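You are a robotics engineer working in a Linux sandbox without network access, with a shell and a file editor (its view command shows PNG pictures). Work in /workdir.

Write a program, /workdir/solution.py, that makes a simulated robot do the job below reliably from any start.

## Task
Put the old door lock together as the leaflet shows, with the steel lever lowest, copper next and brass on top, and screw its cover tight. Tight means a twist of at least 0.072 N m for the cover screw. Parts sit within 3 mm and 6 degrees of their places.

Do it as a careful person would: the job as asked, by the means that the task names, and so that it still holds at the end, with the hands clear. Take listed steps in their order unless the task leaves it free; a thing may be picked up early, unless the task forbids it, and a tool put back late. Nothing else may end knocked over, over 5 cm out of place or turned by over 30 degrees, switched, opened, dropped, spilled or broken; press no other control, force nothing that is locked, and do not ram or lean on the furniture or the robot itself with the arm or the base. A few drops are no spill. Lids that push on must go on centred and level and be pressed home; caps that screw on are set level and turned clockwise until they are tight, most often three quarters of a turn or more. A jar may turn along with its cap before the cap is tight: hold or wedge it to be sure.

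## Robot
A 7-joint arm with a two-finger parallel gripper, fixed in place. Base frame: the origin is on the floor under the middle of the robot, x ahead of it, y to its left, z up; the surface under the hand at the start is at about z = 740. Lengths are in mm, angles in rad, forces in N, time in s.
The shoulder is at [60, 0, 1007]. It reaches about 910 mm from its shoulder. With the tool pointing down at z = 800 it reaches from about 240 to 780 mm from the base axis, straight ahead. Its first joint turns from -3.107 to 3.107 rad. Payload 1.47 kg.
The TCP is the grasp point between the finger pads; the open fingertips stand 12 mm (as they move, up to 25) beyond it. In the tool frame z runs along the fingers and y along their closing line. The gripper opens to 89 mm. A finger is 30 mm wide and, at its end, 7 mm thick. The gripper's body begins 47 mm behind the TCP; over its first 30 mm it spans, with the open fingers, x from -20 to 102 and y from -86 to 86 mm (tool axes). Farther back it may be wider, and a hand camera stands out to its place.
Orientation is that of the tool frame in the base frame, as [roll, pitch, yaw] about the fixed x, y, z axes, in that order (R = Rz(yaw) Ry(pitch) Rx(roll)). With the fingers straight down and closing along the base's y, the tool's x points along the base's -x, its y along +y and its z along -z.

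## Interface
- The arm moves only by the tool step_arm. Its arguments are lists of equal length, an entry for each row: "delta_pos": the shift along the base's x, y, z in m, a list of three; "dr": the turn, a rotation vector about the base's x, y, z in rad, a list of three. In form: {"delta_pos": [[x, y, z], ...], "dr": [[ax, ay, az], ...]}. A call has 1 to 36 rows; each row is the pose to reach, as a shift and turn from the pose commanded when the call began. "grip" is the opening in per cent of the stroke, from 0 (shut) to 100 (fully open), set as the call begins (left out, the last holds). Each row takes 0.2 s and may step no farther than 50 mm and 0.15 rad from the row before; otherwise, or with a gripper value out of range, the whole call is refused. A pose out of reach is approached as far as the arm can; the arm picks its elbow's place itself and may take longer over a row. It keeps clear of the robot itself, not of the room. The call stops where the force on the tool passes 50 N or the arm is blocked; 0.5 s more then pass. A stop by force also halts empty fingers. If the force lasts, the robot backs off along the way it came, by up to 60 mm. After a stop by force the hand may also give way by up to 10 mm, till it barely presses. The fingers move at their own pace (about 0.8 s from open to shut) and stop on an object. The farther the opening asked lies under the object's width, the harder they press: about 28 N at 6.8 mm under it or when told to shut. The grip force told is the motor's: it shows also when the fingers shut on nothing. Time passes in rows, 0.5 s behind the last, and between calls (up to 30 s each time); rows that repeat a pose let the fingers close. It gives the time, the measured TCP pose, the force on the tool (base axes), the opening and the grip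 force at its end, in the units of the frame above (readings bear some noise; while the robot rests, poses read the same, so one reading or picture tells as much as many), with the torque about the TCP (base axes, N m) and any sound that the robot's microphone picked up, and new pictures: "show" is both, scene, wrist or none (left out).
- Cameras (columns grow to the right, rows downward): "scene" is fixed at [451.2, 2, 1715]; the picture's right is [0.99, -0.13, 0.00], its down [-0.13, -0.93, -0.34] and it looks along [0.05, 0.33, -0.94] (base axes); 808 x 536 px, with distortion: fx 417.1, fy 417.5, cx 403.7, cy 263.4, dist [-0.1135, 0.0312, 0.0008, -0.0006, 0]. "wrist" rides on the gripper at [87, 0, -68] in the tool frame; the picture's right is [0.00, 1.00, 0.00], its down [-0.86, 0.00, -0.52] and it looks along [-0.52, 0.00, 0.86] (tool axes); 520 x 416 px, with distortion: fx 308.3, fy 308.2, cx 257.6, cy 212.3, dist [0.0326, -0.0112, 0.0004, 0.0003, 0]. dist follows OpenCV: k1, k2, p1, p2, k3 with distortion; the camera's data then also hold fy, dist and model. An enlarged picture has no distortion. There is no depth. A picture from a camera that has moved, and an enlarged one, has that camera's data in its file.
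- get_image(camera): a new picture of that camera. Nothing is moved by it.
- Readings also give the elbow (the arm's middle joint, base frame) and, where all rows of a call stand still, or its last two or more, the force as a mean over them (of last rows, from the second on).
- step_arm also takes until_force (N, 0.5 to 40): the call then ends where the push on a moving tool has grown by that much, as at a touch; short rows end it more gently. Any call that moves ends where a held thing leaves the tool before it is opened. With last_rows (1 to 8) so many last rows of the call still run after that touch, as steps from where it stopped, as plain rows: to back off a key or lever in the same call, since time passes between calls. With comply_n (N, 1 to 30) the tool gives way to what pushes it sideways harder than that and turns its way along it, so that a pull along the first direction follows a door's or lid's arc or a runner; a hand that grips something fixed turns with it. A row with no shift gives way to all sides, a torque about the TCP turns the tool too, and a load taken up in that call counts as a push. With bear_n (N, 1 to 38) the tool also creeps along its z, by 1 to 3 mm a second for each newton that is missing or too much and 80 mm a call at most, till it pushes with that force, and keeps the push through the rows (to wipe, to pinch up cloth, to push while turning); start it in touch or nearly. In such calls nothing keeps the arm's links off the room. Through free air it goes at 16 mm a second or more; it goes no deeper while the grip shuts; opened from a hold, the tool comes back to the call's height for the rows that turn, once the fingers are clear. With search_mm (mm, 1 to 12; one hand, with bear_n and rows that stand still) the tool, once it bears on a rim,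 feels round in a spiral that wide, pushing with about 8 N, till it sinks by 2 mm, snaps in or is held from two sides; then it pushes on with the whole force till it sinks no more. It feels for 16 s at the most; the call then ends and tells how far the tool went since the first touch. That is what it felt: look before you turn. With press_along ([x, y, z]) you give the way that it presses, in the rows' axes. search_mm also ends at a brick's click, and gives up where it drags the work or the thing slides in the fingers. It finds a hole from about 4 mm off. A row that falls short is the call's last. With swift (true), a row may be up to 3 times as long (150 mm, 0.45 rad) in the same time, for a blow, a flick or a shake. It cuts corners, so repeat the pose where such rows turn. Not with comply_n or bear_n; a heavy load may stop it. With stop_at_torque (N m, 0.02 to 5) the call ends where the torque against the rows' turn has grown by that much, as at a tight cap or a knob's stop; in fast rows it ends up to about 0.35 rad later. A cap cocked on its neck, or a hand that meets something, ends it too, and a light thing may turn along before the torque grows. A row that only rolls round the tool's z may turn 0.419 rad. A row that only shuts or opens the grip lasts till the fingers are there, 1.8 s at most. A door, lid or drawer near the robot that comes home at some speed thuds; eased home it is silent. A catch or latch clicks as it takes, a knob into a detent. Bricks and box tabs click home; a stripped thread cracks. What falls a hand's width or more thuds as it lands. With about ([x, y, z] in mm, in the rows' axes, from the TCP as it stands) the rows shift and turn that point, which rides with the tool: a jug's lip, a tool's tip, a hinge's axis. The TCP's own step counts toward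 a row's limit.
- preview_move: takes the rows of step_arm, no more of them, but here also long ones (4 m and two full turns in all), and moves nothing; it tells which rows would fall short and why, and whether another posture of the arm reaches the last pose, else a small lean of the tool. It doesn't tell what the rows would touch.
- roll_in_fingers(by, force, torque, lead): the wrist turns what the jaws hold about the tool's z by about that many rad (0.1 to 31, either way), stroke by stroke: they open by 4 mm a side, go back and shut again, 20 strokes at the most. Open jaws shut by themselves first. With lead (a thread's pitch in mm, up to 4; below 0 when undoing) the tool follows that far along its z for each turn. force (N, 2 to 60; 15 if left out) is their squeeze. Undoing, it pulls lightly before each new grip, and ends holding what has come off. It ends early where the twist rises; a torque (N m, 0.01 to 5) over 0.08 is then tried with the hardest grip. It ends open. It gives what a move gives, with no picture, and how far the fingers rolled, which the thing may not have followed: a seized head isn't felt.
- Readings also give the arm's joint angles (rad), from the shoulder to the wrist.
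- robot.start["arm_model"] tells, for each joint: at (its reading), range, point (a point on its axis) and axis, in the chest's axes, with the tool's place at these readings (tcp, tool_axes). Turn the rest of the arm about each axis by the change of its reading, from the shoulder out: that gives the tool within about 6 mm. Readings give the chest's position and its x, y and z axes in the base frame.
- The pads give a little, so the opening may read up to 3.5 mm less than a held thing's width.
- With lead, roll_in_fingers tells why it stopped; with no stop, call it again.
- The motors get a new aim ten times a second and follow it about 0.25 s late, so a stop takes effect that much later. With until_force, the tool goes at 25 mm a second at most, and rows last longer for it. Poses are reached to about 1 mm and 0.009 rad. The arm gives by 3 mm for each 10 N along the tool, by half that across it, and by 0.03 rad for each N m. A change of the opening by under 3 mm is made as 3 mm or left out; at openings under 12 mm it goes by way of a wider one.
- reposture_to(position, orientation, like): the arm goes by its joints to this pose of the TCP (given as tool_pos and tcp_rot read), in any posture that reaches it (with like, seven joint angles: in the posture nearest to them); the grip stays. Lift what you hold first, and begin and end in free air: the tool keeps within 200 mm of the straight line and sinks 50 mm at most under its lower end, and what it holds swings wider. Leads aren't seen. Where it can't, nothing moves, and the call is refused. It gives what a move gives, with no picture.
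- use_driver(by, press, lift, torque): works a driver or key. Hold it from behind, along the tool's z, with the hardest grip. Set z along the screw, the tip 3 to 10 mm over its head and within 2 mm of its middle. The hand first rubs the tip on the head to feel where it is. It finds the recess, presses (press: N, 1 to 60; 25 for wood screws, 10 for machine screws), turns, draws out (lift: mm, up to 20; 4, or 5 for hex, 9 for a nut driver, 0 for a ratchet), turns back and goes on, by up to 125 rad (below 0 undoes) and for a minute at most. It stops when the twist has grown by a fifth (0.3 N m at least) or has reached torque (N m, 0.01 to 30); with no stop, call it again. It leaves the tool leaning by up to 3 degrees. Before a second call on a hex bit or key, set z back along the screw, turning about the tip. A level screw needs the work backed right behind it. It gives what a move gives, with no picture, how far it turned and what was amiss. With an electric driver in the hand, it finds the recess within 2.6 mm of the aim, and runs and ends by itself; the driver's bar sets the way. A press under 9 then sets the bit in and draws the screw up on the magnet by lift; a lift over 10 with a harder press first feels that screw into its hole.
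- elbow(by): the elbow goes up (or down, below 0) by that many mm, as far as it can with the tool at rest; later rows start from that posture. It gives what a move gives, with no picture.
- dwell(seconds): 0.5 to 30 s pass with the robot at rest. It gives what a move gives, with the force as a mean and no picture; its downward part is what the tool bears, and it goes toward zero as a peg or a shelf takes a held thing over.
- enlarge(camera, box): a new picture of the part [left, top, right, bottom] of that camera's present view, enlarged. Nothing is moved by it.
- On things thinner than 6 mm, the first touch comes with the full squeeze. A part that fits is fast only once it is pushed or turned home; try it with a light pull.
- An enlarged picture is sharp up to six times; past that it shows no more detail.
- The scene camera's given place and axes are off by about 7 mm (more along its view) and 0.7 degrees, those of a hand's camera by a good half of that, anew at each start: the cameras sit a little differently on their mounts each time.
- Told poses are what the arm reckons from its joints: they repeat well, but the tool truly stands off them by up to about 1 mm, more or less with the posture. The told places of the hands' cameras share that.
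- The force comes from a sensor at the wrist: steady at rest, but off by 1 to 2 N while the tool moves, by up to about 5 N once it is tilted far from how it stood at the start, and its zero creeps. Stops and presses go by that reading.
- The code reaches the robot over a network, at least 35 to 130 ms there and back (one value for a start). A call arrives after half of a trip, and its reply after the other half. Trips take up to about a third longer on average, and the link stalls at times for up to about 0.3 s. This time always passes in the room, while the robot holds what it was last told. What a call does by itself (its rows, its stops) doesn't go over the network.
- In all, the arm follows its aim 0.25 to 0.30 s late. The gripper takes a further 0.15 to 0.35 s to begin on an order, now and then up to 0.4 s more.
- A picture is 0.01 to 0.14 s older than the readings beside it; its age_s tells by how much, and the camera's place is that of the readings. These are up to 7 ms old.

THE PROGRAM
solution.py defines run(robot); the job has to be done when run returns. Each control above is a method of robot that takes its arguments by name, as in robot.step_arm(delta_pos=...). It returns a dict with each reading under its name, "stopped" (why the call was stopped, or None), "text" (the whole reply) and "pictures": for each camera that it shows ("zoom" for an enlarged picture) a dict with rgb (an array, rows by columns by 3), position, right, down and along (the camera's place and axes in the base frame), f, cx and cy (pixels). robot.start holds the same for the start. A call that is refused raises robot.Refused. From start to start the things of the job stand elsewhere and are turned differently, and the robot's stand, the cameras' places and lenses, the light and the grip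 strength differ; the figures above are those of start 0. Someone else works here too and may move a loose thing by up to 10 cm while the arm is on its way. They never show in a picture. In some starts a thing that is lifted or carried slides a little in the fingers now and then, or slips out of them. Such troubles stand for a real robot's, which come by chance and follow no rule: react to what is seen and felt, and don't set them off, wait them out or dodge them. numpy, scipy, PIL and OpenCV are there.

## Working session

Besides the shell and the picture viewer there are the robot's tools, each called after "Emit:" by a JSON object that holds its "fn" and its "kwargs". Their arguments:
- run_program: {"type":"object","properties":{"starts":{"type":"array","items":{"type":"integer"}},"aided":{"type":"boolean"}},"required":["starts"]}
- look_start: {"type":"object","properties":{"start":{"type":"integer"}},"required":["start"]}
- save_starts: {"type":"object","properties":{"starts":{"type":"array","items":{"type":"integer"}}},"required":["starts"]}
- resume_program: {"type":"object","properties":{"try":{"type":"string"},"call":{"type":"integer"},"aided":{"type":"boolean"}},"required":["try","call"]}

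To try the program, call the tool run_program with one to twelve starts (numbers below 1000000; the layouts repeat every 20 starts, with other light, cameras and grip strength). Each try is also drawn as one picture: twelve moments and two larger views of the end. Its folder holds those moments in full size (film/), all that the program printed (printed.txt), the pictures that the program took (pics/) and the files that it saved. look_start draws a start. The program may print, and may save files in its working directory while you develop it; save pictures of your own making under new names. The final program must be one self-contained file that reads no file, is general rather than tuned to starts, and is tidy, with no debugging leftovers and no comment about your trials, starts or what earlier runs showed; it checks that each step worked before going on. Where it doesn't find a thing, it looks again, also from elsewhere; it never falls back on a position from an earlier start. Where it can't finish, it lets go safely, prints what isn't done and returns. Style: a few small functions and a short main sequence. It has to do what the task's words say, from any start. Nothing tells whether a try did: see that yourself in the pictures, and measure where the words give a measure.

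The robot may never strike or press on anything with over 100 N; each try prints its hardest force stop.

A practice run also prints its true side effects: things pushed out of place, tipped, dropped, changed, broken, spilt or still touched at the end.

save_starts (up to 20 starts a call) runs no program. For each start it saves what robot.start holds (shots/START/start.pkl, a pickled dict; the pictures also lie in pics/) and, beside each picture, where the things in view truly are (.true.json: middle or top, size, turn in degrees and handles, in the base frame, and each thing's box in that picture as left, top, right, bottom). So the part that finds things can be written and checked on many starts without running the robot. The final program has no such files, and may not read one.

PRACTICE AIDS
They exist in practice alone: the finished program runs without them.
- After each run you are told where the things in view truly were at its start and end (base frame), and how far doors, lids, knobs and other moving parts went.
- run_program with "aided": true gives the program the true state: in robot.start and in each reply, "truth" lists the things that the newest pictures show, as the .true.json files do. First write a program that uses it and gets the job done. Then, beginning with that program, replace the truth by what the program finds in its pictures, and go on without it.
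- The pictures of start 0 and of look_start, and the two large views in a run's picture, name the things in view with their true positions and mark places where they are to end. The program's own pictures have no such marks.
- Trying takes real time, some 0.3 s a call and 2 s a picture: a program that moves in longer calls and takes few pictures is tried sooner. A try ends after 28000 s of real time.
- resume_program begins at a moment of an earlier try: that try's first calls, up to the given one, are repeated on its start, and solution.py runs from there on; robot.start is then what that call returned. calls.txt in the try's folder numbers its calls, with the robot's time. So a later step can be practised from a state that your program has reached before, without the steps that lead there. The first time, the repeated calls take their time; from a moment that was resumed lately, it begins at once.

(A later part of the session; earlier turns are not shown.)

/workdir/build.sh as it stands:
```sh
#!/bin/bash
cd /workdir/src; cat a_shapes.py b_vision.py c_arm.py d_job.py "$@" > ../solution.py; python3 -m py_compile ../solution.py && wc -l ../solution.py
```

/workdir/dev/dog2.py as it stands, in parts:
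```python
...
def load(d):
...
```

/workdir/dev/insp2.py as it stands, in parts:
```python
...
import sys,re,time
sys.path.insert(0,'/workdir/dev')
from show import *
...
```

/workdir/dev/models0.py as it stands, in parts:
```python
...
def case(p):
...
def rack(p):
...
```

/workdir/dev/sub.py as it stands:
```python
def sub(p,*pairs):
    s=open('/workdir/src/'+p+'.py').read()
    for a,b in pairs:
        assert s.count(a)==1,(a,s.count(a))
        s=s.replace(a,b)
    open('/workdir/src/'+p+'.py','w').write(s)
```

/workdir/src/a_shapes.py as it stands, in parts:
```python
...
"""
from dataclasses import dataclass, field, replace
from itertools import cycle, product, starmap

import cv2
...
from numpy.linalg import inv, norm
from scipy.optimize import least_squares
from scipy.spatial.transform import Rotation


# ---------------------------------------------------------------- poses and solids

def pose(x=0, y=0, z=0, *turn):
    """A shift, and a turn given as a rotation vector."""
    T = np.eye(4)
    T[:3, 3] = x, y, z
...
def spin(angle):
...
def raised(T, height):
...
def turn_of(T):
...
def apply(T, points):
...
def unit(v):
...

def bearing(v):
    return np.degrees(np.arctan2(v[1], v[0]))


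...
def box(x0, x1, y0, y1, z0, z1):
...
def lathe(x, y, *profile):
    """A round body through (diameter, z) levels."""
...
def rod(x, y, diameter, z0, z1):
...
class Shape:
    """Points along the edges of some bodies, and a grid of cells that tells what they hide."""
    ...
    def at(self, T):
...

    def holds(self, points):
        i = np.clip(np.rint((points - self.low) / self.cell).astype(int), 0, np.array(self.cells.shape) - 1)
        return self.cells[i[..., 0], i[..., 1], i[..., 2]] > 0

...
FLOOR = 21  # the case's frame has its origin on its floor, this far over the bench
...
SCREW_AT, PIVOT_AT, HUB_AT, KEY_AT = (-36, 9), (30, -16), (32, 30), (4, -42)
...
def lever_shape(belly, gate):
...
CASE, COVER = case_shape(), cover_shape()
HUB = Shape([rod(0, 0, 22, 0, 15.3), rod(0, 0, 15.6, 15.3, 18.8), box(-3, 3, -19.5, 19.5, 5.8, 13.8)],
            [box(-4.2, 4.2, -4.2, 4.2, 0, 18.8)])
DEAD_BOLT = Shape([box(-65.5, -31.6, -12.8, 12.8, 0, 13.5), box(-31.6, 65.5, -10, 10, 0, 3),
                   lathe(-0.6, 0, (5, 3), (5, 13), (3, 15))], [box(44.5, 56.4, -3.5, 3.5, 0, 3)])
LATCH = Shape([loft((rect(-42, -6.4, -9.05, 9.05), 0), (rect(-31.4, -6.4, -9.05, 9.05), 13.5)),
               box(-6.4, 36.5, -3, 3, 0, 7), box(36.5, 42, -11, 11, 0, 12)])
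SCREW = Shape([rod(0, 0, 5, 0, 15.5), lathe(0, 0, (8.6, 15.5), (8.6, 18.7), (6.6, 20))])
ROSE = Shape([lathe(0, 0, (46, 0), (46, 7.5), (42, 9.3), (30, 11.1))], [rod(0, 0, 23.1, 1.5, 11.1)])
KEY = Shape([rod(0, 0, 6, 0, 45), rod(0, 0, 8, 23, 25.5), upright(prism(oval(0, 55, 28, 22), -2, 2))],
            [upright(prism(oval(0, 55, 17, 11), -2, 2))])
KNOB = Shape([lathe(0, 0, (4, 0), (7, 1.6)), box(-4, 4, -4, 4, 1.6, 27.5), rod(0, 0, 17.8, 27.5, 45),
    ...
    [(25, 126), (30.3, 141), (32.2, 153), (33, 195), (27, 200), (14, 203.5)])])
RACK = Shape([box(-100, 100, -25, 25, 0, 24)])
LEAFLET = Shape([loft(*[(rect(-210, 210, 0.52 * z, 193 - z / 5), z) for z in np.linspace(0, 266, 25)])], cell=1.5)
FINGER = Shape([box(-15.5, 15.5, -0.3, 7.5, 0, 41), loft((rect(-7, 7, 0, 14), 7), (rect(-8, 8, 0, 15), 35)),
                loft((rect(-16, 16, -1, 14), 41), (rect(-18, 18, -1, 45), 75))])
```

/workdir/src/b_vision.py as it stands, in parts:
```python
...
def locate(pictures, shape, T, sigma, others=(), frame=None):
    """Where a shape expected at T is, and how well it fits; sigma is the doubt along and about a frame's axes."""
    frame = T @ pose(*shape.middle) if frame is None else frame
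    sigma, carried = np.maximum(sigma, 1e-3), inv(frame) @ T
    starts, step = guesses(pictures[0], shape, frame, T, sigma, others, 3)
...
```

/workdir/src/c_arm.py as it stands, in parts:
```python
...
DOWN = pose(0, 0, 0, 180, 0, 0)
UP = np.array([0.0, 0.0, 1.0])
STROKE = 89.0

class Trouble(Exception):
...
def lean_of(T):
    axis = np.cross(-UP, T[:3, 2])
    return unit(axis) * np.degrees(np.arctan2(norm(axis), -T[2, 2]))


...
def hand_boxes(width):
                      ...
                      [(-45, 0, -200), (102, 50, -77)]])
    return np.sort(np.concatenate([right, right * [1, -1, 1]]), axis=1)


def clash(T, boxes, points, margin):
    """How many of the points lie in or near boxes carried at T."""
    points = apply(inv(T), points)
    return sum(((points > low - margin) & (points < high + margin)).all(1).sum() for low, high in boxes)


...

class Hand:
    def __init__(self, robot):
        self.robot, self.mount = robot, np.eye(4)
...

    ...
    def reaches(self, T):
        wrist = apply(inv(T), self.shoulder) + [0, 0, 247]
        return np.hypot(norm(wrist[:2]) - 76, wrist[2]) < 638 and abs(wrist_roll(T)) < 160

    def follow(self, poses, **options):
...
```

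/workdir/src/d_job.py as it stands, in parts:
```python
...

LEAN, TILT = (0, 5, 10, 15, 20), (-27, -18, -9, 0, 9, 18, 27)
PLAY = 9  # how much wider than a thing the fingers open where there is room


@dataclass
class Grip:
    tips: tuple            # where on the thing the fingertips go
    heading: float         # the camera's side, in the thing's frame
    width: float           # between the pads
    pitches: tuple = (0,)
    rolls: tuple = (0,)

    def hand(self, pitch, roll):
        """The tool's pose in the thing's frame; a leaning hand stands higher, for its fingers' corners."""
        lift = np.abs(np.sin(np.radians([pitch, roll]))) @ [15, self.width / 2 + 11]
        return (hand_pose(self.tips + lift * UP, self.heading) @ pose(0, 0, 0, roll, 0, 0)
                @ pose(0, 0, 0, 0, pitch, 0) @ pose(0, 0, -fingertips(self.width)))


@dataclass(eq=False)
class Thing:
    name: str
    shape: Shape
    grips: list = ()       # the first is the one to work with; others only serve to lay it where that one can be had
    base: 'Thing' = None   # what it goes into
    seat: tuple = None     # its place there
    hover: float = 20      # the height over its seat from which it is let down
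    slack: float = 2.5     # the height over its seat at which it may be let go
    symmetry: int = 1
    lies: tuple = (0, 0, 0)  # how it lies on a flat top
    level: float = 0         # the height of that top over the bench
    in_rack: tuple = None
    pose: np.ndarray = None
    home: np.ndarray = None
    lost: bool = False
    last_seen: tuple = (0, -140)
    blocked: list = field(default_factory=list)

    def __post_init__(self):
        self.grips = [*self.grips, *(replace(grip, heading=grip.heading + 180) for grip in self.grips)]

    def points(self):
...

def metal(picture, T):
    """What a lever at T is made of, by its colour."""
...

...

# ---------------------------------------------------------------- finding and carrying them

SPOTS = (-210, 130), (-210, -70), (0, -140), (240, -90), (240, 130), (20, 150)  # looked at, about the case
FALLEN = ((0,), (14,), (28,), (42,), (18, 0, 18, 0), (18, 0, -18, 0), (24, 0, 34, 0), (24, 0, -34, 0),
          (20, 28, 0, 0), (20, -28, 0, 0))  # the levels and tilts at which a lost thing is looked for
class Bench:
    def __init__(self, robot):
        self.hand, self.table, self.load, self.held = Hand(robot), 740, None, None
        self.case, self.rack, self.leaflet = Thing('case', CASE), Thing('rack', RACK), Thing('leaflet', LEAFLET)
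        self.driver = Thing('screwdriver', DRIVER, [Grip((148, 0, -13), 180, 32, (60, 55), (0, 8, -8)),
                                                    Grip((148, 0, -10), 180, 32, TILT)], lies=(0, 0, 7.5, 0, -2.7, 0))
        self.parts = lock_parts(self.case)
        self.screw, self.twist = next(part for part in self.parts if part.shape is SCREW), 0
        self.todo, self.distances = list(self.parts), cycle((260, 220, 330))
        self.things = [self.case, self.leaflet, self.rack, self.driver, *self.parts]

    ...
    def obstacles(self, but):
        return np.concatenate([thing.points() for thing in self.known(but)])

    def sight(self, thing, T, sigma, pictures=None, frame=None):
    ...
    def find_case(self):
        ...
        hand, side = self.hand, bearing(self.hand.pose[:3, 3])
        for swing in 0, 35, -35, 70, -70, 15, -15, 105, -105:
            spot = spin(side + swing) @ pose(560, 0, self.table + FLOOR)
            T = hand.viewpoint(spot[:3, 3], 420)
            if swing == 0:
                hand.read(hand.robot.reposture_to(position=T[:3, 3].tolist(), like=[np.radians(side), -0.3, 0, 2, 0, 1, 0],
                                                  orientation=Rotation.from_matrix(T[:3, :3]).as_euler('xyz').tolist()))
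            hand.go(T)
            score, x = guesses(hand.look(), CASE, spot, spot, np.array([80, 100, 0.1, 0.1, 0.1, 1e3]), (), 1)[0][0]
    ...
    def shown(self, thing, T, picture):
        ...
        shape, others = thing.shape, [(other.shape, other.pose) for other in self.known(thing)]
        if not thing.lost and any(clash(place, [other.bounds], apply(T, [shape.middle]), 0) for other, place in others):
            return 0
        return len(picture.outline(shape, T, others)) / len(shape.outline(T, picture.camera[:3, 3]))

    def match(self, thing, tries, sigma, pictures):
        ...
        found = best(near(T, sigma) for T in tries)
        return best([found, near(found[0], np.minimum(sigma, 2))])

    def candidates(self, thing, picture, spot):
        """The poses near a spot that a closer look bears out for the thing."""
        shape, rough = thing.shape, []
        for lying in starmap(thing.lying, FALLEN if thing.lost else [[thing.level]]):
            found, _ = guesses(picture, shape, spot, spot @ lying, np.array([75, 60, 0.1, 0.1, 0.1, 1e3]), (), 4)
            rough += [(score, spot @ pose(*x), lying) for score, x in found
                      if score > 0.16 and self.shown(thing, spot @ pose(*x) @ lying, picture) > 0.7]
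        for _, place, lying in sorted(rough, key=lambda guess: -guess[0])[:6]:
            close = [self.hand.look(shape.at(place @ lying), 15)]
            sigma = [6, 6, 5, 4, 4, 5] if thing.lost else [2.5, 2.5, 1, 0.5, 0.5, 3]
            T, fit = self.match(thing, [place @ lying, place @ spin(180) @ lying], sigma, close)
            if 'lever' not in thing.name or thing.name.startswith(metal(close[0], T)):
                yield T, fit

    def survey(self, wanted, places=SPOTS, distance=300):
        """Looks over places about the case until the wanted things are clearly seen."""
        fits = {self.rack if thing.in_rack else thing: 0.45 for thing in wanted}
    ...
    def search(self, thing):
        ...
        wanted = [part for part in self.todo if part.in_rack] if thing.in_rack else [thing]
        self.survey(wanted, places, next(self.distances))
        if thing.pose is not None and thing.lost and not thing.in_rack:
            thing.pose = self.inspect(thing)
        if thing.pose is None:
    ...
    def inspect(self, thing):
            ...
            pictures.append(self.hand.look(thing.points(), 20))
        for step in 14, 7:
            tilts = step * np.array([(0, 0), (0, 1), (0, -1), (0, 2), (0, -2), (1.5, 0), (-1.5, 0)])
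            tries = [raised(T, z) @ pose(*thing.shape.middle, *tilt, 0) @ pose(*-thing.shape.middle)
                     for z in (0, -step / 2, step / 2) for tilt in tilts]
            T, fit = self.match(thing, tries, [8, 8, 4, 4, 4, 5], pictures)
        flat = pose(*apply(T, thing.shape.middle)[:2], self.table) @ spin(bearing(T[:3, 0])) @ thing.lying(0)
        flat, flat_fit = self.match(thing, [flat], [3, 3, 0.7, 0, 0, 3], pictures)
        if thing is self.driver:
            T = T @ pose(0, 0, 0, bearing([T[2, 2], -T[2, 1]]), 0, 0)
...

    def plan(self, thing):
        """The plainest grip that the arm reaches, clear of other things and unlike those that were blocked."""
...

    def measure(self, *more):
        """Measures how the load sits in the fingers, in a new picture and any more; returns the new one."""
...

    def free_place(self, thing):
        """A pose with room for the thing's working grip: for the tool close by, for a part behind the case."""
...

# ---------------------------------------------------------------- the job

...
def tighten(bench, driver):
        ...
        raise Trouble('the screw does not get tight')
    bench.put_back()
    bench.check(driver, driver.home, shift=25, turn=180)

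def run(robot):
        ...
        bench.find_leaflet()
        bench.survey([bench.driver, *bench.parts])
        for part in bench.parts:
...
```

View /workdir/pics/a.png

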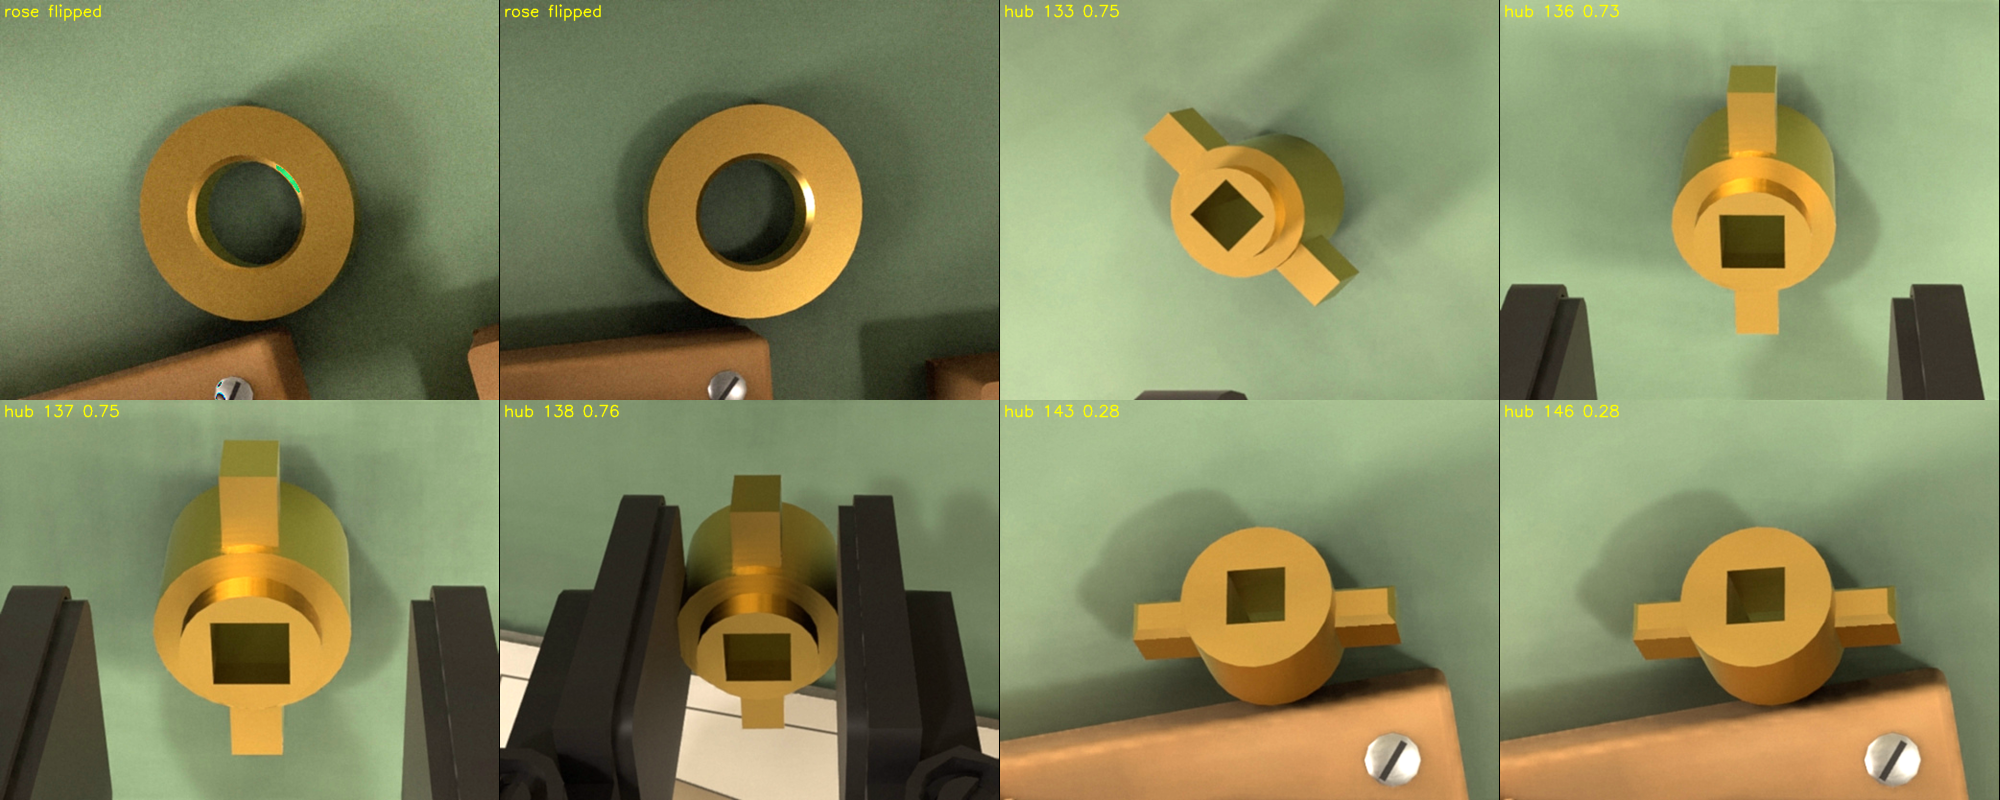

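```bash
cd /workdir; cat > /tmp/e1.py <<'E'
import sys; sys.path.insert(0,'/workdir/dev')
from sub import sub
sub('a_shapes',
("""from dataclasses import dataclass, field, replace
from itertools import cycle, product, starmap
""","""from collections import namedtuple
from contextlib import suppress
from dataclasses import dataclass, field
from functools import cached_property
from itertools import cycle, product
"""),
("""from scipy.optimize import least_squares
""","""from scipy.ndimage import center_of_mass, maximum_filter1d
from scipy.optimize import least_squares
from scipy.spatial import ConvexHull
"""),
("""# ---------------------------------------------------------------- poses and solids
""","""# ---------------------------------------------------------------- poses and solids

X, Y, UP = np.eye(3)

"""),
("""def bearing(v):
""","""def angle_between(a, b):
    return np.degrees(np.arccos(np.clip((a * b).sum(-1), -1, 1)))


def swing(a, b):
    \"\"\"The rotation vector that takes direction a to direction b.\"\"\"
    return unit(np.cross(a, b)) * angle_between(a, b)


def bearing(v):
"""),
("""    def holds(self, points):
""","""    @cached_property
    def hull(self):
        return self.points[ConvexHull(self.points).vertices]

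    @cached_property
    def weight(self):
        return self.low + self.cell * np.array(center_of_mass(self.cells))

    def centred(self, T):
        return pose(*-apply(T, self.middle)[:2]) @ T

    def set_down(self, T):
        \"\"\"The pose T, shifted till the shape stands on the origin.\"\"\"
        return raised(self.centred(T), -apply(T, self.hull)[:, 2].min())

    def settled(self, ups):
        \"\"\"For each direction in which it is stood up, the one that points up once it has toppled to rest.\"\"\"
        for step in np.geomspace(0.1, 0.004, 60):
            lever = self.weight - self.hull[(ups @ self.hull.T).argmin(1)]
            ups = unit(ups - step * unit(lever - ups * (lever * ups).sum(1, keepdims=True)))
        return ups

    def holds(self, points):
"""),
("""[rod(0, 0, 23.1, 1.5, 11.1)])""","""
             [lathe(0, 0, (25.4, 0), (23.1, 1.5), (23.1, 11.1))])"""),
("""(30, 11.1))], 
""","""(30, 11.1))],
"""),
("""RACK = Shape([box(-100, 100, -25, 25, 0, 24)])
""","""RACK = Shape([box(-100, 100, -25, 25, 0, 24)])
TRAY = Shape([box(-50, 50, -80, 80, 0, 6), box(-38, -30, -80, 80, 6, 14), box(30, 38, -80, 80, 6, 14)])
"""))
sub('b_vision',
("""    frame = T @ pose(*shape.middle) if frame is None else frame
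""","""    if frame is None:
        frame = pose(*apply(T, shape.middle), 0, 0, bearing(T[:3, 0]))
"""))
sub('c_arm',
("""UP = np.array([0.0, 0.0, 1.0])
""",""),
("""    axis = np.cross(-UP, T[:3, 2])
    return unit(axis) * np.degrees(np.arctan2(norm(axis), -T[2, 2]))
""","""    return swing(-UP, T[:3, 2])
"""),
("""    return np.sort(np.concatenate([right, right * [1, -1, 1]]), axis=1)
""","""    return np.sort(np.stack([right, right * [1, -1, 1]], 1).reshape(-1, 2, 3), axis=1)
"""),
("""    points = apply(inv(T), points)
    return sum(((points > low - margin) & (points < high + margin)).all(1).sum() for low, high in boxes)
""","""    points, boxes = apply(inv(T), points), np.add(boxes, [[-margin], [margin]])
    points = points[((points > boxes[:, 0].min(0)) & (points < boxes[:, 1].max(0))).all(1)]
    return ((points > boxes[:, :1]) & (points < boxes[:, 1:])).all(2).sum()
"""),
("""class Hand:
""","""def deepest(T, boxes):
    \"\"\"The highest top that the hand can be over at T: its fingers may press on it a little, the rest keeps off.\"\"\"
    return min(bottom(T, boxes[:4]) + 3, bottom(T, boxes[4:]) - 5)


class Hand:
"""),
("""        return np.hypot(norm(wrist[:2]) - 76, wrist[2]) < 638 and abs(wrist_roll(T)) < 160
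""","""        return (norm(wrist) > 270 and np.hypot(norm(wrist[:2]) - 76, wrist[2]) < 638
                and abs(wrist_roll(T)) < 160 and norm(lean_of(T)) < 75)

    def reposture(self, T):
        \"\"\"Goes to a pose in free air, with the arm in its plain posture.\"\"\"
        plain = [np.radians(bearing(T[:3, 3])), -0.3, 0, 2, 0, 1, 0]
        angles = Rotation.from_matrix(T[:3, :3]).as_euler('xyz')
        self.read(self.robot.reposture_to(position=T[:3, 3].tolist(), orientation=angles.tolist(), like=plain))
"""))

s=open('/workdir/src/d_job.py').read()
a=s.index("LEAN, TILT ="); b=s.index("def metal(")
s=s[:a]+'''PLAY = 9      # how much wider than a thing the fingers open where there is room
DETOUR = 100  # the cost of first laying a thing elsewhere, against 1 for each degree that the hand leans
LEANS = np.arange(-72, 73, 3)
LEANING = [DOWN @ pose(0, 0, 0, 0, lean, 0) for lean in LEANS]

# A way to take a thing: a turn that leaves it as it is, the tool's pose in its frame, its width
# between the pads, the play on top of that, and whether it can be worked with.
Hold = namedtuple('Hold', 'turn tool width play works')


@dataclass
class Grip:
    """How a thing is held for work."""
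    tips: tuple     # where on the thing the fingertips go
    heading: float  # the camera's side, in the thing's frame
    width: float
    pitches: tuple = (0,)
    rolls: tuple = (0,)

    def tool(self, pitch, roll):
        """The tool's pose in the thing's frame; a leaning hand stands higher, for its fingers' corners."""
        lift = np.abs(np.sin(np.radians([pitch, roll]))) @ [15, self.width / 2 + 11]
        return (hand_pose(self.tips + lift * UP, self.heading) @ pose(0, 0, 0, roll, 0, 0)
                @ pose(0, 0, 0, 0, pitch, 0) @ pose(0, 0, -fingertips(self.width)))


@dataclass
class Pinch:
    """Two faces by which a thing can be lifted and turned over, however it lies."""
    middle: tuple
    axis: np.ndarray
    width: float
    sink: float  # how far the fingers reach down past the middle

    def tool(self, up, side, pitch):
        """The tool's pose in the thing's frame, for the direction that is up in that frame."""
        frame, corner = pose(*self.middle), 1 if pitch >= 0 else -1
        across = side * unit(np.cross(up, self.axis))
        frame[:3, :3] = np.c_[across, side * self.axis, np.cross(across, side * self.axis)]
        return (frame @ pose(-corner * max(0, 15 - abs(pitch) / 3), 0, self.sink, 0, pitch, 0)
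                @ pose(15 * corner, 0, -fingertips(self.width)))


@dataclass(eq=False)
class Thing:
    name: str
    shape: Shape
    grip: Grip = None
    base: 'Thing' = None     # what it goes into
    seat: tuple = None       # its place there
    hover: float = 20        # the height over its seat from which it is let down
    slack: float = 2.5       # the height over its seat at which it may be let go
    symmetry: int = 1
    pinches: list = ()
    lies: tuple = (0, 0, 0)  # how it lies on a flat top
    sides: list = ()         # how else it may come to lie
    level: float = 0         # the height over the bench at which it is first looked for
    in_rack: tuple = None
    pose: np.ndarray = None
    home: np.ndarray = None
    lost: bool = False
    last_seen: tuple = (0, -140)
    failed: list = field(default_factory=list)

    def points(self):
        return self.shape.at(self.pose)

    def turns(self):
        """The turns about its z that leave it as it is."""
        return [spin(k * 360 / self.symmetry) for k in range(self.symmetry)]

    def resting(self):
        """The poses in which it can lie on the origin, the upright one first."""
        return [self.shape.centred(T) for T in (pose(*self.lies), *self.sides)]

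    def sits(self, place, shift=2.5, turn=5):
        off = norm(apply(self.pose, self.shape.middle) - apply(place, self.shape.middle))
        return off < shift and any(norm(turn_of(inv(place) @ self.pose @ S)) < turn for S in self.turns())

    def grips(self):
        """The holds to work with, each after its cost."""
        grip = self.grip
        return [(abs(pitch - grip.pitches[0]) + abs(roll) + 10 * (PLAY - play),
                 Hold(turn, grip.tool(pitch, roll), grip.width, play, True))
                for turn, pitch, roll, play in product(self.turns(), grip.pitches, grip.rolls, (PLAY, 5))]

    def detours(self, T):
        """The holds that only serve to lift it from T, each after a cost that counts how it can then be laid."""
        holds = []
        for pinch, turn, side, pitch in product(self.pinches, self.turns(), (1, -1), range(-36, 64, 9)):
            up = (T @ turn)[2, :3]
            slant, tool = abs(90 - angle_between(up, pinch.axis)), pinch.tool(up, side, pitch)
            if slant < 40 and not clash(tool, hand_boxes(pinch.width + 2), self.shape.points, 0):
                cost = DETOUR + abs(pitch) + slant + self.release(tool, pinch.width)[0]
                holds += [(cost + 10 * (PLAY - play), Hold(turn, tool, pinch.width, play, False)) for play in (PLAY, 5)]
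        return holds

    def release(self, tool, width):
        """The best way to lay it on the origin from a hold: the cost, where it is let go and where it then lies."""
        shape, boxes = self.shape, hand_boxes(width + 5)
        poses = np.array(LEANING) @ inv(tool)
        ups = poses[:, 2, :3]
        rests = shape.settled(ups)
        falls = np.maximum((ups @ shape.hull.T).min(1) + poses[:, 2, 3] - [deepest(T, boxes) for T in LEANING], 0)
        wrong = np.interp(maximum_filter1d(angle_between(rests, UP), 7), [20, 90, 180], [0, 280, 400])
        costs = wrong + angle_between(ups, rests) + 4 * falls + 0.3 * abs(LEANS)
        k = costs.argmin()
        rest = pose(0, 0, 0, *swing(poses[k, :3, :3] @ rests[k], UP)) @ poses[k]
        loose, rest = (shape.set_down(spin(-bearing(rest[:3, 0])) @ T) for T in (poses[k], rest))
        return costs[k], raised(loose, falls[k]), rest if wrong[k] else self.resting()[0]


def rolled(*sides):
    """Poses at a height and a turn about x."""
    return [pose(0, 0, height, angle, 0, 0) for height, angle in sides]


def lever(case, name, belly, gate, height):
    waist = 6 - belly / 2
    return Thing(f'{name} lever', lever_shape(belly, gate), Grip((-25, waist, -1.5), 180, 12 + belly),
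                 case, (*PIVOT_AT, height), hover=23 - height, slack=2, level=14, sides=rolled((3, 180)),
                 pinches=[Pinch((-56, 0, 1.5), Y, 24, 3), Pinch((-25, waist, 1.5), Y, 12 + belly, 3),
                          Pinch((-3, 0, 1.5), Y, 23, 3), Pinch((-30, 0, 1.5), X, 80, 3)])


def lock_parts(case):
    """The parts in the leaflet's order."""
    hub = Thing('hub', HUB, Grip((0, 2, 5), 90, 22, range(0, 21, 5)), case, (*HUB_AT, 0), hover=22, symmetry=2,
                sides=rolled((18.8, 180)) + [pose(0, 0, 11, 0, 90, 0) @ spin(roll) for roll in (0, 27, -27)],
                pinches=[Pinch((0, 0, 9.4), X, 22, 8), Pinch((0, 0, 9.4), UP, 18.8, 8),
                         *(Pinch((0, 0, 9.8), spin(roll)[:3, 1], 38.5, 10) for roll in (0, 27, -27))])
    dead_bolt = Thing('dead bolt', DEAD_BOLT, Grip((3, 0, -1), 180, 20), case, (-20.5, -16, 0), hover=24,
                      sides=rolled((14.5, 180), (12.8, 90), (12.8, -90)),
                      pinches=[Pinch((-46, 0, 6.7), Y, 25.6, 6), Pinch((-46, 0, 6.7), UP, 13.5, 8),
                               Pinch((-48.5, 0, 10.5), X, 33.9, 3), *(Pinch((x, 0, 1.5), Y, 20, 3) for x in (-10, 48))])
    latch = Thing('latch bolt', LATCH, Grip((11, 0, 2), 180, 6), case, (-46.5, 30, 0), hover=24, slack=8.5,
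                  sides=rolled((12.9, 180), (10, 90), (10, -90)),
                  pinches=[Pinch((-19, 0, 6.7), Y, 18, 6), Pinch((-19, 0, 6.7), UP, 13.5, 7), Pinch((12, 0, 3.5), Y, 6, 3),
                           *(Pinch((39.2, y, z), X, 5.5, 3.5) for y, z in ((8, 6), (-8, 6), (0, 11.5)))])
    cover = Thing('cover', COVER, Grip((0, -4.5, 5), 180, 7), case, (0, 0, 16.5), hover=13,
                  pinches=[Pinch((0, -4.5, 9), Y, 7, 4)])
    return [
        hub, dead_bolt, latch, lever(case, 'steel', 13.6, 6.9, 3), lever(case, 'copper', 14.7, 7.7, 6),
        lever(case, 'brass', 16, 8.4, 9), cover,
        Thing('screw', SCREW, Grip((0, 0, 13), 150, 8.6), cover, (*SCREW_AT, -8), hover=18, in_rack=(-77.5, 0, 16)),
        Thing('rose', ROSE, Grip((0, 6, -1), 90, 46, range(0, 21, 5)), cover, (*HUB_AT, 3.2), symmetry=12,
              sides=rolled((9, 180)), pinches=[Pinch((0, 0, 4), Y, 46, 5)]),
        Thing('knob', KNOB, Grip((0, 0, 50), 90, 50.4), cover, (*HUB_AT, -13.3), hover=35, symmetry=4,
              in_rack=(67.5, 0, 4)),
        Thing('key', KEY, Grip((0, 0, 48), 180, 4), cover, (*KEY_AT, -16), hover=26, in_rack=(-12.5, 0, 4))]


'''+s[b:]
open('/workdir/src/d_job.py','w').write(s)

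sub('d_job',
("""# ---------------------------------------------------------------- finding and carrying them
""","""def cheapest(options, extra):
    \"\"\"The best of (cost, option) pairs, with an extra cost that is worked out only where it may matter.\"\"\"
    least, chosen = np.inf, None
    for cost, option in sorted(options, key=lambda pair: pair[0]):
        if cost < least and (cost := cost + extra(option)) < least:
            least, chosen = cost, option
    return least, chosen


# ---------------------------------------------------------------- finding and carrying them
"""),
("""        self.case, self.rack, self.leaflet = Thing('case', CASE), Thing('rack', RACK), Thing('leaflet', LEAFLET)
        self.driver = Thing('screwdriver', DRIVER, [Grip((148, 0, -13), 180, 32, (60, 55), (0, 8, -8)),
                                                    Grip((148, 0, -10), 180, 32, TILT)], lies=(0, 0, 7.5, 0, -2.7, 0))
""","""        self.case, self.leaflet = Thing('case', CASE), Thing('leaflet', LEAFLET)
        self.rack, self.tray = Thing('rack', RACK), Thing('tray', TRAY)
        self.driver = Thing('screwdriver', DRIVER, Grip((148, 0, -13), 180, 32, (60, 55), (0, 8, -8)),
                            lies=(0, 0, 7.5, 0, -2.7, 0), pinches=[Pinch((150, 0, 0), Y, 32, 10)])
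"""),
("self.leaflet, self.rack, self.driver, *self.parts]","self.leaflet, self.rack, self.tray, self.driver, *self.parts]"),
("""        for swing in 0, 35, -35, 70, -70, 15, -15, 105, -105:
            spot = spin(side + swing) @ pose(560, 0, self.table + FLOOR)
            T = hand.viewpoint(spot[:3, 3], 420)
            if swing == 0:
                hand.read(hand.robot.reposture_to(position=T[:3, 3].tolist(), like=[np.radians(side), -0.3, 0, 2, 0, 1, 0],
                                                  orientation=Rotation.from_matrix(T[:3, :3]).as_euler('xyz').tolist()))
""","""        for aside in 0, 35, -35, 70, -70, 15, -15, 105, -105:
            spot = spin(side + aside) @ pose(560, 0, self.table + FLOOR)
            T = hand.viewpoint(spot[:3, 3], 420)
            if aside == 0:
                hand.reposture(T)
"""),
("""        if not thing.lost and any(clash(place, [other.bounds], apply(T, [shape.middle]), 0) for other, place in others):
            return 0
""","""        among = [other for other, place in others if clash(place, [other.bounds], apply(T, [shape.middle]), 0)]
        if set(among) - {TRAY} and not thing.lost:
            return 0
"""),
("""        shape, rough = thing.shape, []
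        for lying in starmap(thing.lying, FALLEN if thing.lost else [[thing.level]]):
            found, _ = guesses(picture, shape, spot, spot @ lying, np.array([75, 60, 0.1, 0.1, 0.1, 1e3]), (), 4)
            rough += [(score, spot @ pose(*x), lying) for score, x in found
                      if score > 0.16 and self.shown(thing, spot @ pose(*x) @ lying, picture) > 0.7]
        for _, place, lying in sorted(rough, key=lambda guess: -guess[0])[:6]:
            close = [self.hand.look(shape.at(place @ lying), 15)]
            sigma = [6, 6, 5, 4, 4, 5] if thing.lost else [2.5, 2.5, 1, 0.5, 0.5, 3]
            T, fit = self.match(thing, [place @ lying, place @ spin(180) @ lying], sigma, close)
""","""        shape, rough = thing.shape, []
        sides, levels, sigma = thing.resting(), FALLEN, [6, 6, 5, 4, 4, 5]
        if not thing.lost:
            sides, levels, sigma = sides[:1], [[thing.level]], [2.5, 2.5, 1, 0.5, 0.5, 3]
        for level, side in *product(levels, sides[:1]), *product(levels[:1], sides[1:]):
            T = spot @ pose(0, 0, *level) @ side
            for score, x in guesses(picture, shape, spot, T, np.array([75, 60, 0.1, 0.1, 0.1, 1e3]), (), 4)[0]:
                place = spot @ pose(*x) @ pose(0, 0, *level)
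                if score > 0.16 and self.shown(thing, place @ side, picture) > 0.7:
                    rough.append((score, place))
        for _, place in sorted(rough, key=lambda guess: -guess[0])[:6]:
            close = [self.hand.look(shape.at(place @ sides[0]), 15)]
            T, fit = self.match(thing, [place @ spin(turn) @ side for side in sides for turn in (0, 180)], sigma, close)
"""),
("""        self.survey(wanted, places, next(self.distances))
        if thing.pose is not None and thing.lost and not thing.in_rack:
""","""        thing.lost = True
        self.survey(wanted, places, next(self.distances))
        if thing.pose is not None and not thing.in_rack:
"""),
("""        for step in 14, 7:
            tilts = step * np.array([(0, 0), (0, 1), (0, -1), (0, 2), (0, -2), (1.5, 0), (-1.5, 0)])
            tries = [raised(T, z) @ pose(*thing.shape.middle, *tilt, 0) @ pose(*-thing.shape.middle)
                     for z in (0, -step / 2, step / 2) for tilt in tilts]
            T, fit = self.match(thing, tries, [8, 8, 4, 4, 4, 5], pictures)
        flat = pose(*apply(T, thing.shape.middle)[:2], self.table) @ spin(bearing(T[:3, 0])) @ thing.lying(0)
        flat, flat_fit = self.match(thing, [flat], [3, 3, 0.7, 0, 0, 3], pictures)
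""","""        tilts = np.array([(0, 0, 0), (0, 7, 0), (0, -7, 0), (0, 14, 0), (0, -14, 0), (10, 0, 0), (-10, 0, 0)])
        sides = [turn_of(spin(turn) @ side) for side in (np.eye(4), *thing.sides) for turn in (0, 180)]
        for step, turns in (7, 2 * tilts), (4, sides), (3.5, tilts):
            tries = [raised(T, z) @ pose(*thing.shape.middle, *turn) @ pose(*-thing.shape.middle)
                     for z in (0, -step, step) for turn in turns]
            T, fit = self.match(thing, tries, [8, 8, 4, 4, 4, 5], pictures)
        spot = pose(*apply(T, thing.shape.middle)[:2], self.table)
        flat, flat_fit = self.match(thing, [spot @ side for side in thing.resting()], [8, 8, 0.7, 0, 0, 1e3], pictures)
"""),
("""        return best([found, near(found[0], np.minimum(sigma, 2))])""","""        return best([found, near(found[0], np.minimum(sigma, 2))])"""))

s=open('/workdir/src/d_job.py').read()
a=s.index("    def plan(self"); b=s.index("    def measure(self")
s=s[:a]+'''    def hindrance(self, T, width, points):
        """The cost of having the hand at T: for its wrist's roll, and for coming near the bench or the points."""
        if not self.hand.reaches(T):
            return np.inf
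        boxes = hand_boxes(width)
        return (abs(wrist_roll(T)) / 30 + 200 * max(0, self.table - deepest(T, boxes))
                + np.log1p([clash(T, boxes, points, margin) for margin in (0.5, 2, 6)]) @ [200, 30, 10])

    def choose(self, thing, T, holds, points):
        """The plainest of the holds on a thing at T, clear of the points and unlike those that failed; and its cost."""
        def extra(hold):
            tool = T @ hold.turn @ hold.tool
            again = sum(norm((B - tool)[:3, 3]) + norm(turn_of(inv(B) @ tool)) < 15 for B in thing.failed)
            return 150 * again + self.hindrance(tool, hold.width + hold.play, points)
        return cheapest(holds, extra)

    def plan(self, thing):
        T, points = thing.pose, self.obstacles(thing)
        cost, hold = self.choose(thing, T, thing.grips(), points)
        if cost > DETOUR:
            cost, hold = self.choose(thing, T, thing.grips() + thing.detours(T), points)
        if hold is None:
            self.lose(thing)
            raise Trouble('it is out of reach')
        return hold

    def pick(self, thing):
        """Takes the thing up and returns how it is held."""
        hand = self.hand
        if thing.pose is None:
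            self.search(thing)
        hold = self.plan(thing)
        T = thing.pose = thing.pose @ hold.turn
        closing = (T @ hold.tool)[:3, 1]
        up = unit(UP - closing * closing[2])
        clear = thing.points()[:, 2].max() - bottom(T @ hold.tool, hand_boxes(hold.width))
        hand.grip(hold.width + hold.play)
        self.travel(pose(*up * (clear + 31)) @ T @ hold.tool)
        for doubt in 3, 1:
            tip = doubt * ('lever' in thing.name)
            T, fit = self.sight(thing, T, [doubt, doubt, 0.5 + tip / 3, tip, tip + 0.2, doubt])
            if fit < 0.4:
                self.lose(thing)
                raise Trouble('it was no longer where it had been seen')
            hand.go(pose(*up * (clear + 7)) @ T @ hold.tool, pace=10)
        down = hand.lower(T @ hold.tool, beyond=0 if hold.works else 1, up=up) < 3.5
        if down:
            hand.grip(0)
        if not down or abs(hand.width - hold.width) > 3.5:
            thing.failed.append(T @ hold.tool)
            self.lose(thing)
            raise Trouble('the fingers did not shut on it' if down else 'something was in the way of the fingers')
        self.load, self.held, thing.pose = thing, inv(hand.pose) @ T, T
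        if thing.home is None:
            thing.home = T
        if not hand.rise(40):
            raise Trouble(hand.reply['stopped'])
        self.measure()
        return hold

'''+s[b:]
a=s.index("    def free_place(self"); b=s.index("# ---------------------------------------------------------------- the job")
s=s[:a]+'''    def free_place(self, loose, rest):
        """A place near the load's home with room to let it go, to let it lie and to take it anew."""
        thing, points, others = self.load, self.obstacles(self.load), self.known(self.load)
        holds = thing.grips() if rest[2, 2] > 0.9 else thing.detours(rest)
        least = min((cost for cost, _ in holds), default=0)

        def crowding(place):
            T = place @ rest
            cost = self.hindrance(place @ loose @ inv(self.held), self.hand.width + 5, points)
            cost += 100 * np.log1p(clash(T, [thing.shape.bounds], points, 10) + sum(
                clash(other.pose, [other.shape.bounds], apply(T, thing.shape.hull), 10) for other in others))
            return cost + (min(self.choose(thing, T, holds, points)[0] - least, 300) if cost < 200 else 300)
        home = apply(thing.home, thing.shape.middle)[:2]
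        spots = [home, *(apply(self.case.pose, (x, y, 0))[:2] for x, y in product(*BENCH))]
        places = [(0.5 * norm(spot - home) + 0.4 * abs(turn), pose(*spot, self.table, 0, 0, bearing(thing.home[:3, 0]) + turn))
                  for spot in spots for turn in range(-180, 180, 20)]
        return cheapest(places, crowding)[1]

    def lay(self):
        """Lays the load back: into the rack, or on the bench and as upright as the hand can turn it."""
        hand, thing = self.hand, self.load
        if thing.in_rack:
            self.put(self.rack, inv(self.rack.pose) @ thing.home)
            return
        _, loose, rest = thing.release(inv(self.held), hand.width)
        place = self.free_place(loose, rest)
        goal = place @ loose @ inv(self.held)
        self.travel(raised(goal, 15))
        hand.lower(goal, beyond=4)
        self.let_go()
        thing.pose = thing.home = place @ rest
        if angle_between(loose[2, :3], UP) > 15:
            self.lose(thing)

    def recover(self):
        """After a mishap: lays back what the hand still holds, and draws it clear."""
        hand, thing = self.hand, self.load
        if thing and hand.holds():
            with suppress(Trouble):
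                return self.lay()
            if hand.holds():
                hand.lower(raised(hand.pose, self.table + 20 - hand.pose[2, 3]))
        self.let_go()
        if thing:
            self.lose(thing)

    def unwind(self):
        """Brings the arm high over the case and into its plain posture."""
        T = self.hand.viewpoint(self.case.pose[:3, 3], 450)
        with suppress(Trouble):
            self.travel(T)
        if self.hand.pose[2, 3] > self.table + 280:
            self.hand.reposture(T)

    def take(self, thing):
        """Takes the thing in its working grip; one that lies badly for that is first turned over or laid elsewhere."""
        for _ in range(4):
            if self.pick(thing).works:
                return
            self.lay()
        raise Trouble('it does not come to lie so that it can be taken')

    def persist(self, step, thing):
        """Does a step, and after a mishap does it anew."""
        for attempt in range(8):
            try:
                if attempt:
                    self.unwind()
                return step(self, thing)
            except (Trouble, self.hand.robot.Refused) as trouble:
                print(f'Mishap with the {thing.name}: {trouble}')
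                self.recover()
        raise Trouble(f'the {thing.name} could not be handled')


'''+s[b:]
open('/workdir/src/d_job.py','w').write(s)
sub('d_job',
("FALLEN = (","BENCH = range(-280, 281, 20), range(-140, 181, 20)  # where, about the case, things may be laid\nFALLEN = ("),
("    bench.put_back()\n","    bench.lay()\n"),
("bench.survey([bench.driver, *bench.parts])","bench.survey([bench.tray, bench.driver, *bench.parts])"),
("""        return np.concatenate([thing.points() for thing in self.known(but)])
""","""        points = np.concatenate([thing.points() for thing in self.known(but)])
        return points[points[:, 2] > self.table + 2]
"""))
E
python3 /tmp/e1.py && ./build.sh && cat > dev/t_plan.py <<'E'
"""offline: plans for things lying on their sides"""
import sys,pickle,glob,time
exec(''.join(open(f'/workdir/src/{f}.py').read() for f in ('a_shapes','b_vision','c_arm','d_job')))
np.set_printoptions(precision=2,suppress=True,linewidth=200)
class R: start=pickle.load(open('/workdir/shots/0/start.pkl','rb'))
def bench():
    b=Bench(R); b.table=740
    b.case.pose=pose(428,379,761)@spin(-45); C=b.case.pose@pose(0,0,-21)
    b.leaflet.pose=pose(715,508,740)@spin(-38)@pose(0,-96,0); b.tray.pose=C@pose(-219.5,-76); b.rack.pose=pose(620.5,242,740)@spin(-45)
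    true={'latch bolt':(450,659,0,-43),'dead bolt':(300,596,0,-42),'hub':(585,406,0,-23),'steel lever':(219,481,14,-45),'copper lever':(258,520,14,-45),'brass lever':(179,441,14,-45),'cover':(526,131,0,-48),'rose':(656,323,0,-17),'screwdriver':(319,300,0,-44)}
    for t in [b.driver,*b.parts]:
        if t.in_rack: t.pose=b.rack.pose@pose(*t.in_rack)
        else: x,y,z,a=true[t.name]; t.pose=pose(x,y,740+z,0,0,a)@t.resting()[0]
        t.home=t.pose
    return b
def describe(b,t,hold):
    T=t.pose@hold.turn@hold.tool
    tip=apply(hold.tool,(0,0,fingertips(hold.width)))
    return f"{'WORK' if hold.works else 'pinch'} w{hold.width} play {hold.play} tip {tip.round()} pitch {np.degrees(np.arctan2(T[2,0],-T[2,2])):.0f} roll {wrist_roll(T):.0f}"
if __name__=='__main__':
    b=bench()
    for t in [b.driver,*b.parts]:
        t0=time.time(); print(t.name,'at home:',describe(b,t,b.plan(t)),'%.1fs'%(time.time()-t0))
    rng=np.random.default_rng(int(sys.argv[1]) if len(sys.argv)>1 else 0)
    for t in [b.driver,*b.parts]:
        if t.in_rack or t.name in('copper lever','steel lever'): continue
        for k,side in enumerate(t.resting()):
            home=t.home
            t.pose=b.case.pose@pose(-90,135,-21,0,0,rng.uniform(0,360))@side
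            print(t.name,'side',k)
            for step in range(4):
                t0=time.time(); hold=b.plan(t); t1=time.time()
                if hold.works and (step or t is not b.driver): print('    ',describe(b,t,hold)); break
                b.load,b.held,b.hand.width=t,inv(hold.tool),hold.width
                cost,loose,rest=t.release(hold.tool,hold.width); place=b.free_place(loose,rest); H=place@loose@hold.tool
                print('    ',describe(b,t,hold),'| cost %.0f tilt %.0f fall %.0f lean %.0f rest %.0f'%(cost,angle_between(loose[2,:3],UP),apply(loose,t.shape.hull)[:,2].min(),np.degrees(np.arctan2(H[2,0],-H[2,2])),angle_between(rest[2,:3],UP)),'at',(inv(b.case.pose)@place)[:2,3],round(bearing((inv(b.case.pose)@place)[:3,0])),'%.1fs %.1fs'%(t1-t0,time.time()-t1))
                t.pose=t.home=place@rest
            t.pose=t.home=home
E
ls shots | head -3; python3 dev/t_plan.py
```

```text
1250 ../solution.py
0
1
10
screwdriver at home: WORK w32 play 9 tip [148.   0.  -1.] pitch 52 roll 101 0.0s
hub at home: WORK w22 play 9 tip [0. 2. 5.] pitch 0 roll -148 0.0s
dead bolt at home: WORK w20 play 9 tip [ 3.  0. -1.] pitch 0 roll 75 0.0s
latch bolt at home: pinch w5.5 play 9 tip [39.  1. 15.] pitch 54 roll -6 0.4s
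steel lever at home: WORK w25.6 play 9 tip [-25.  -1.  -2.] pitch 0 roll 70 0.0s
copper lever at home: WORK w26.7 play 9 tip [-25.  -1.  -2.] pitch 0 roll 72 0.0s
brass lever at home: WORK w28 play 9 tip [-25.  -2.  -2.] pitch 0 roll 68 0.0s
cover at home: WORK w7 play 9 tip [ 0. -4.  5.] pitch 0 roll 118 0.0s
screw at home: WORK w8.6 play 9 tip [ 0.  0. 13.] pitch 0 roll 77 0.0s
rose at home: WORK w46 play 9 tip [ 0.  6. -1.] pitch 0 roll -13 0.1s
knob at home: WORK w50.4 play 9 tip [ 0.  0. 50.] pitch 0 roll 29 0.0s
key at home: WORK w4 play 9 tip [ 0.  0. 48.] pitch 0 roll 113 0.0s
screwdriver side 0
     WORK w32 play 9 tip [148.   0.  -0.] pitch 57 roll -49 | cost 18 tilt 6 fall -0 lean 54 rest 3 at [ -21.21 -132.94] 1 0.0s 0.4s
     WORK w32 play 9 tip [148.   0.  -1.] pitch 52 roll 101
hub side 0
     WORK w22 play 9 tip [ 0.  2. 10.] pitch 20 roll -88
hub side 1
     pinch w22 play 9 tip [0. 9. 5.] pitch 54 roll 10 | cost 229 tilt 72 fall 35 lean -54 rest 0 at [140. 100.] 22 1.1s 2.0s
     WORK w22 play 9 tip [0. 2. 5.] pitch 0 roll 36
hub side 2
     pinch w38.5 play 9 tip [ 5.  0. 15.] pitch 18 roll -89 | cost 60 tilt 39 fall 0 lean 69 rest 0 at [-120.  120.] 22 1.0s 12.7s
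     WORK w22 play 9 tip [0. 2. 5.] pitch 0 roll 15
hub side 3
     pinch w38.5 play 9 tip [ 5. -2.  5.] pitch 18 roll 18 | cost 49 tilt 39 fall 0 lean -33 rest 0 at [ 91.92 130.11] 22 0.5s 0.2s
     WORK w22 play 9 tip [0. 2. 5.] pitch 0 roll -148
hub side 4
     pinch w38.5 play 9 tip [7. 3. 7.] pitch -9 roll -126 | cost 46 tilt 15 fall 3 lean 66 rest 0 at [-120.  160.] 22 0.5s 15.0s
     WORK w22 play 9 tip [ 0.  2. 10.] pitch 20 roll 15
dead bolt side 0
     WORK w20 play 9 tip [ 3.  0. -1.] pitch 0 roll -56
dead bolt side 1
     pinch w20 play 9 tip [-19.   0.  -8.] pitch 54 roll -12 | cost 101 tilt 72 fall 3 lean -54 rest 0 at [-260.   60.] 23 0.3s 0.4s
     WORK w20 play 9 tip [ 3.  0. -1.] pitch 0 roll 94
dead bolt side 2
     pinch w13.5 play 9 tip [-46.  -8.   7.] pitch 0 roll -75 | cost 282 tilt 90 fall 0 lean 0 rest 90 at [-243.95   62.93] 3 0.2s 0.3s
     pinch w33.9 play 9 tip [-48.  10.   4.] pitch 63 roll -21 | cost 8 tilt 0 fall -0 lean -27 rest 0 at [-240.  100.] 83 0.1s 1.3s
     WORK w20 play 9 tip [ 3.  0. -1.] pitch 0 roll 156
dead bolt side 3
     pinch w13.5 play 9 tip [-46.   8.   7.] pitch 0 roll 59 | cost 282 tilt 90 fall 0 lean 0 rest 90 at [-243.95   62.93] -137 0.2s 3.4s
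     pinch w33.9 play 9 tip [-48. -10.   4.] pitch 63 roll 30 | cost 8 tilt 0 fall 0 lean -27 rest 0 at [-240.   80.] 143 0.1s 0.5s
     WORK w20 play 9 tip [ 3.  0. -1.] pitch 0 roll -145
latch bolt side 0
     pinch w6 play 9 tip [9. 0. 3.] pitch 9 roll 20 | cost 3 tilt 0 fall 0 lean 9 rest 0 at [-180.  160.] 2 0.3s 0.2s
     WORK w6 play 9 tip [11.  0.  2.] pitch 0 roll 82
latch bolt side 1
     pinch w6 play 9 tip [21.  0. -2.] pitch -36 roll 87 | cost 94 tilt 72 fall 0 lean 72 rest 0 at [-100.  120.] 22 0.1s 2.7s
     WORK w6 play 9 tip [11.  0.  2.] pitch 0 roll 107
latch bolt side 2
     pinch w5.5 play 9 tip [39.  9.  1.] pitch -18 roll 126 | cost 35 tilt 24 fall -0 lean 48 rest 0 at [-200.  160.] -98 0.1s 0.5s
     WORK w6 play 9 tip [11.  0.  2.] pitch 0 roll -21
latch bolt side 3
     pinch w5.5 play 9 tip [39. -9. 11.] pitch 18 roll 11 | cost 97 tilt 36 fall -0 lean 72 rest 21 at [-182.43  213.55] -18 0.1s 26.6s
     pinch w5.5 play 9 tip [39.  5. 14.] pitch -18 roll 154 | cost 12 tilt 0 fall 0 lean -39 rest 0 at [-180.  160.] -18 0.2s 0.2s
     WORK w6 play 9 tip [11.  0.  2.] pitch 0 roll 61
brass lever side 0
     pinch w28 play 9 tip [-30.  -2.   3.] pitch 18 roll -12 | cost 5 tilt 0 fall 0 lean 18 rest 0 at [-220.  120.] 0 0.3s 8.7s
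     WORK w28 play 9 tip [-25.  -2.  -2.] pitch 0 roll 75
brass lever side 1
     pinch w28 play 9 tip [-16.  -2.  -4.] pitch -36 roll 149 | cost 94 tilt 72 fall -0 lean 72 rest 0 at [-100.  120.] 20 0.2s 11.1s
     WORK w28 play 9 tip [-25.  -2.  -2.] pitch 0 roll 105
cover side 0
     WORK w7 play 9 tip [ 0. -4.  5.] pitch 0 roll 36
rose side 0
     WORK w46 play 9 tip [ 0.  6. -1.] pitch 0 roll 130
rose side 1
     pinch w46 play 9 tip [ 7.  0. -4.] pitch 63 roll -78 | cost 191 tilt 66 fall 27 lean -51 rest 0 at [180. 160.] 8 1.1s 1.0s
     WORK w46 play 9 tip [ 0.  6. -1.] pitch 0 roll -125
```

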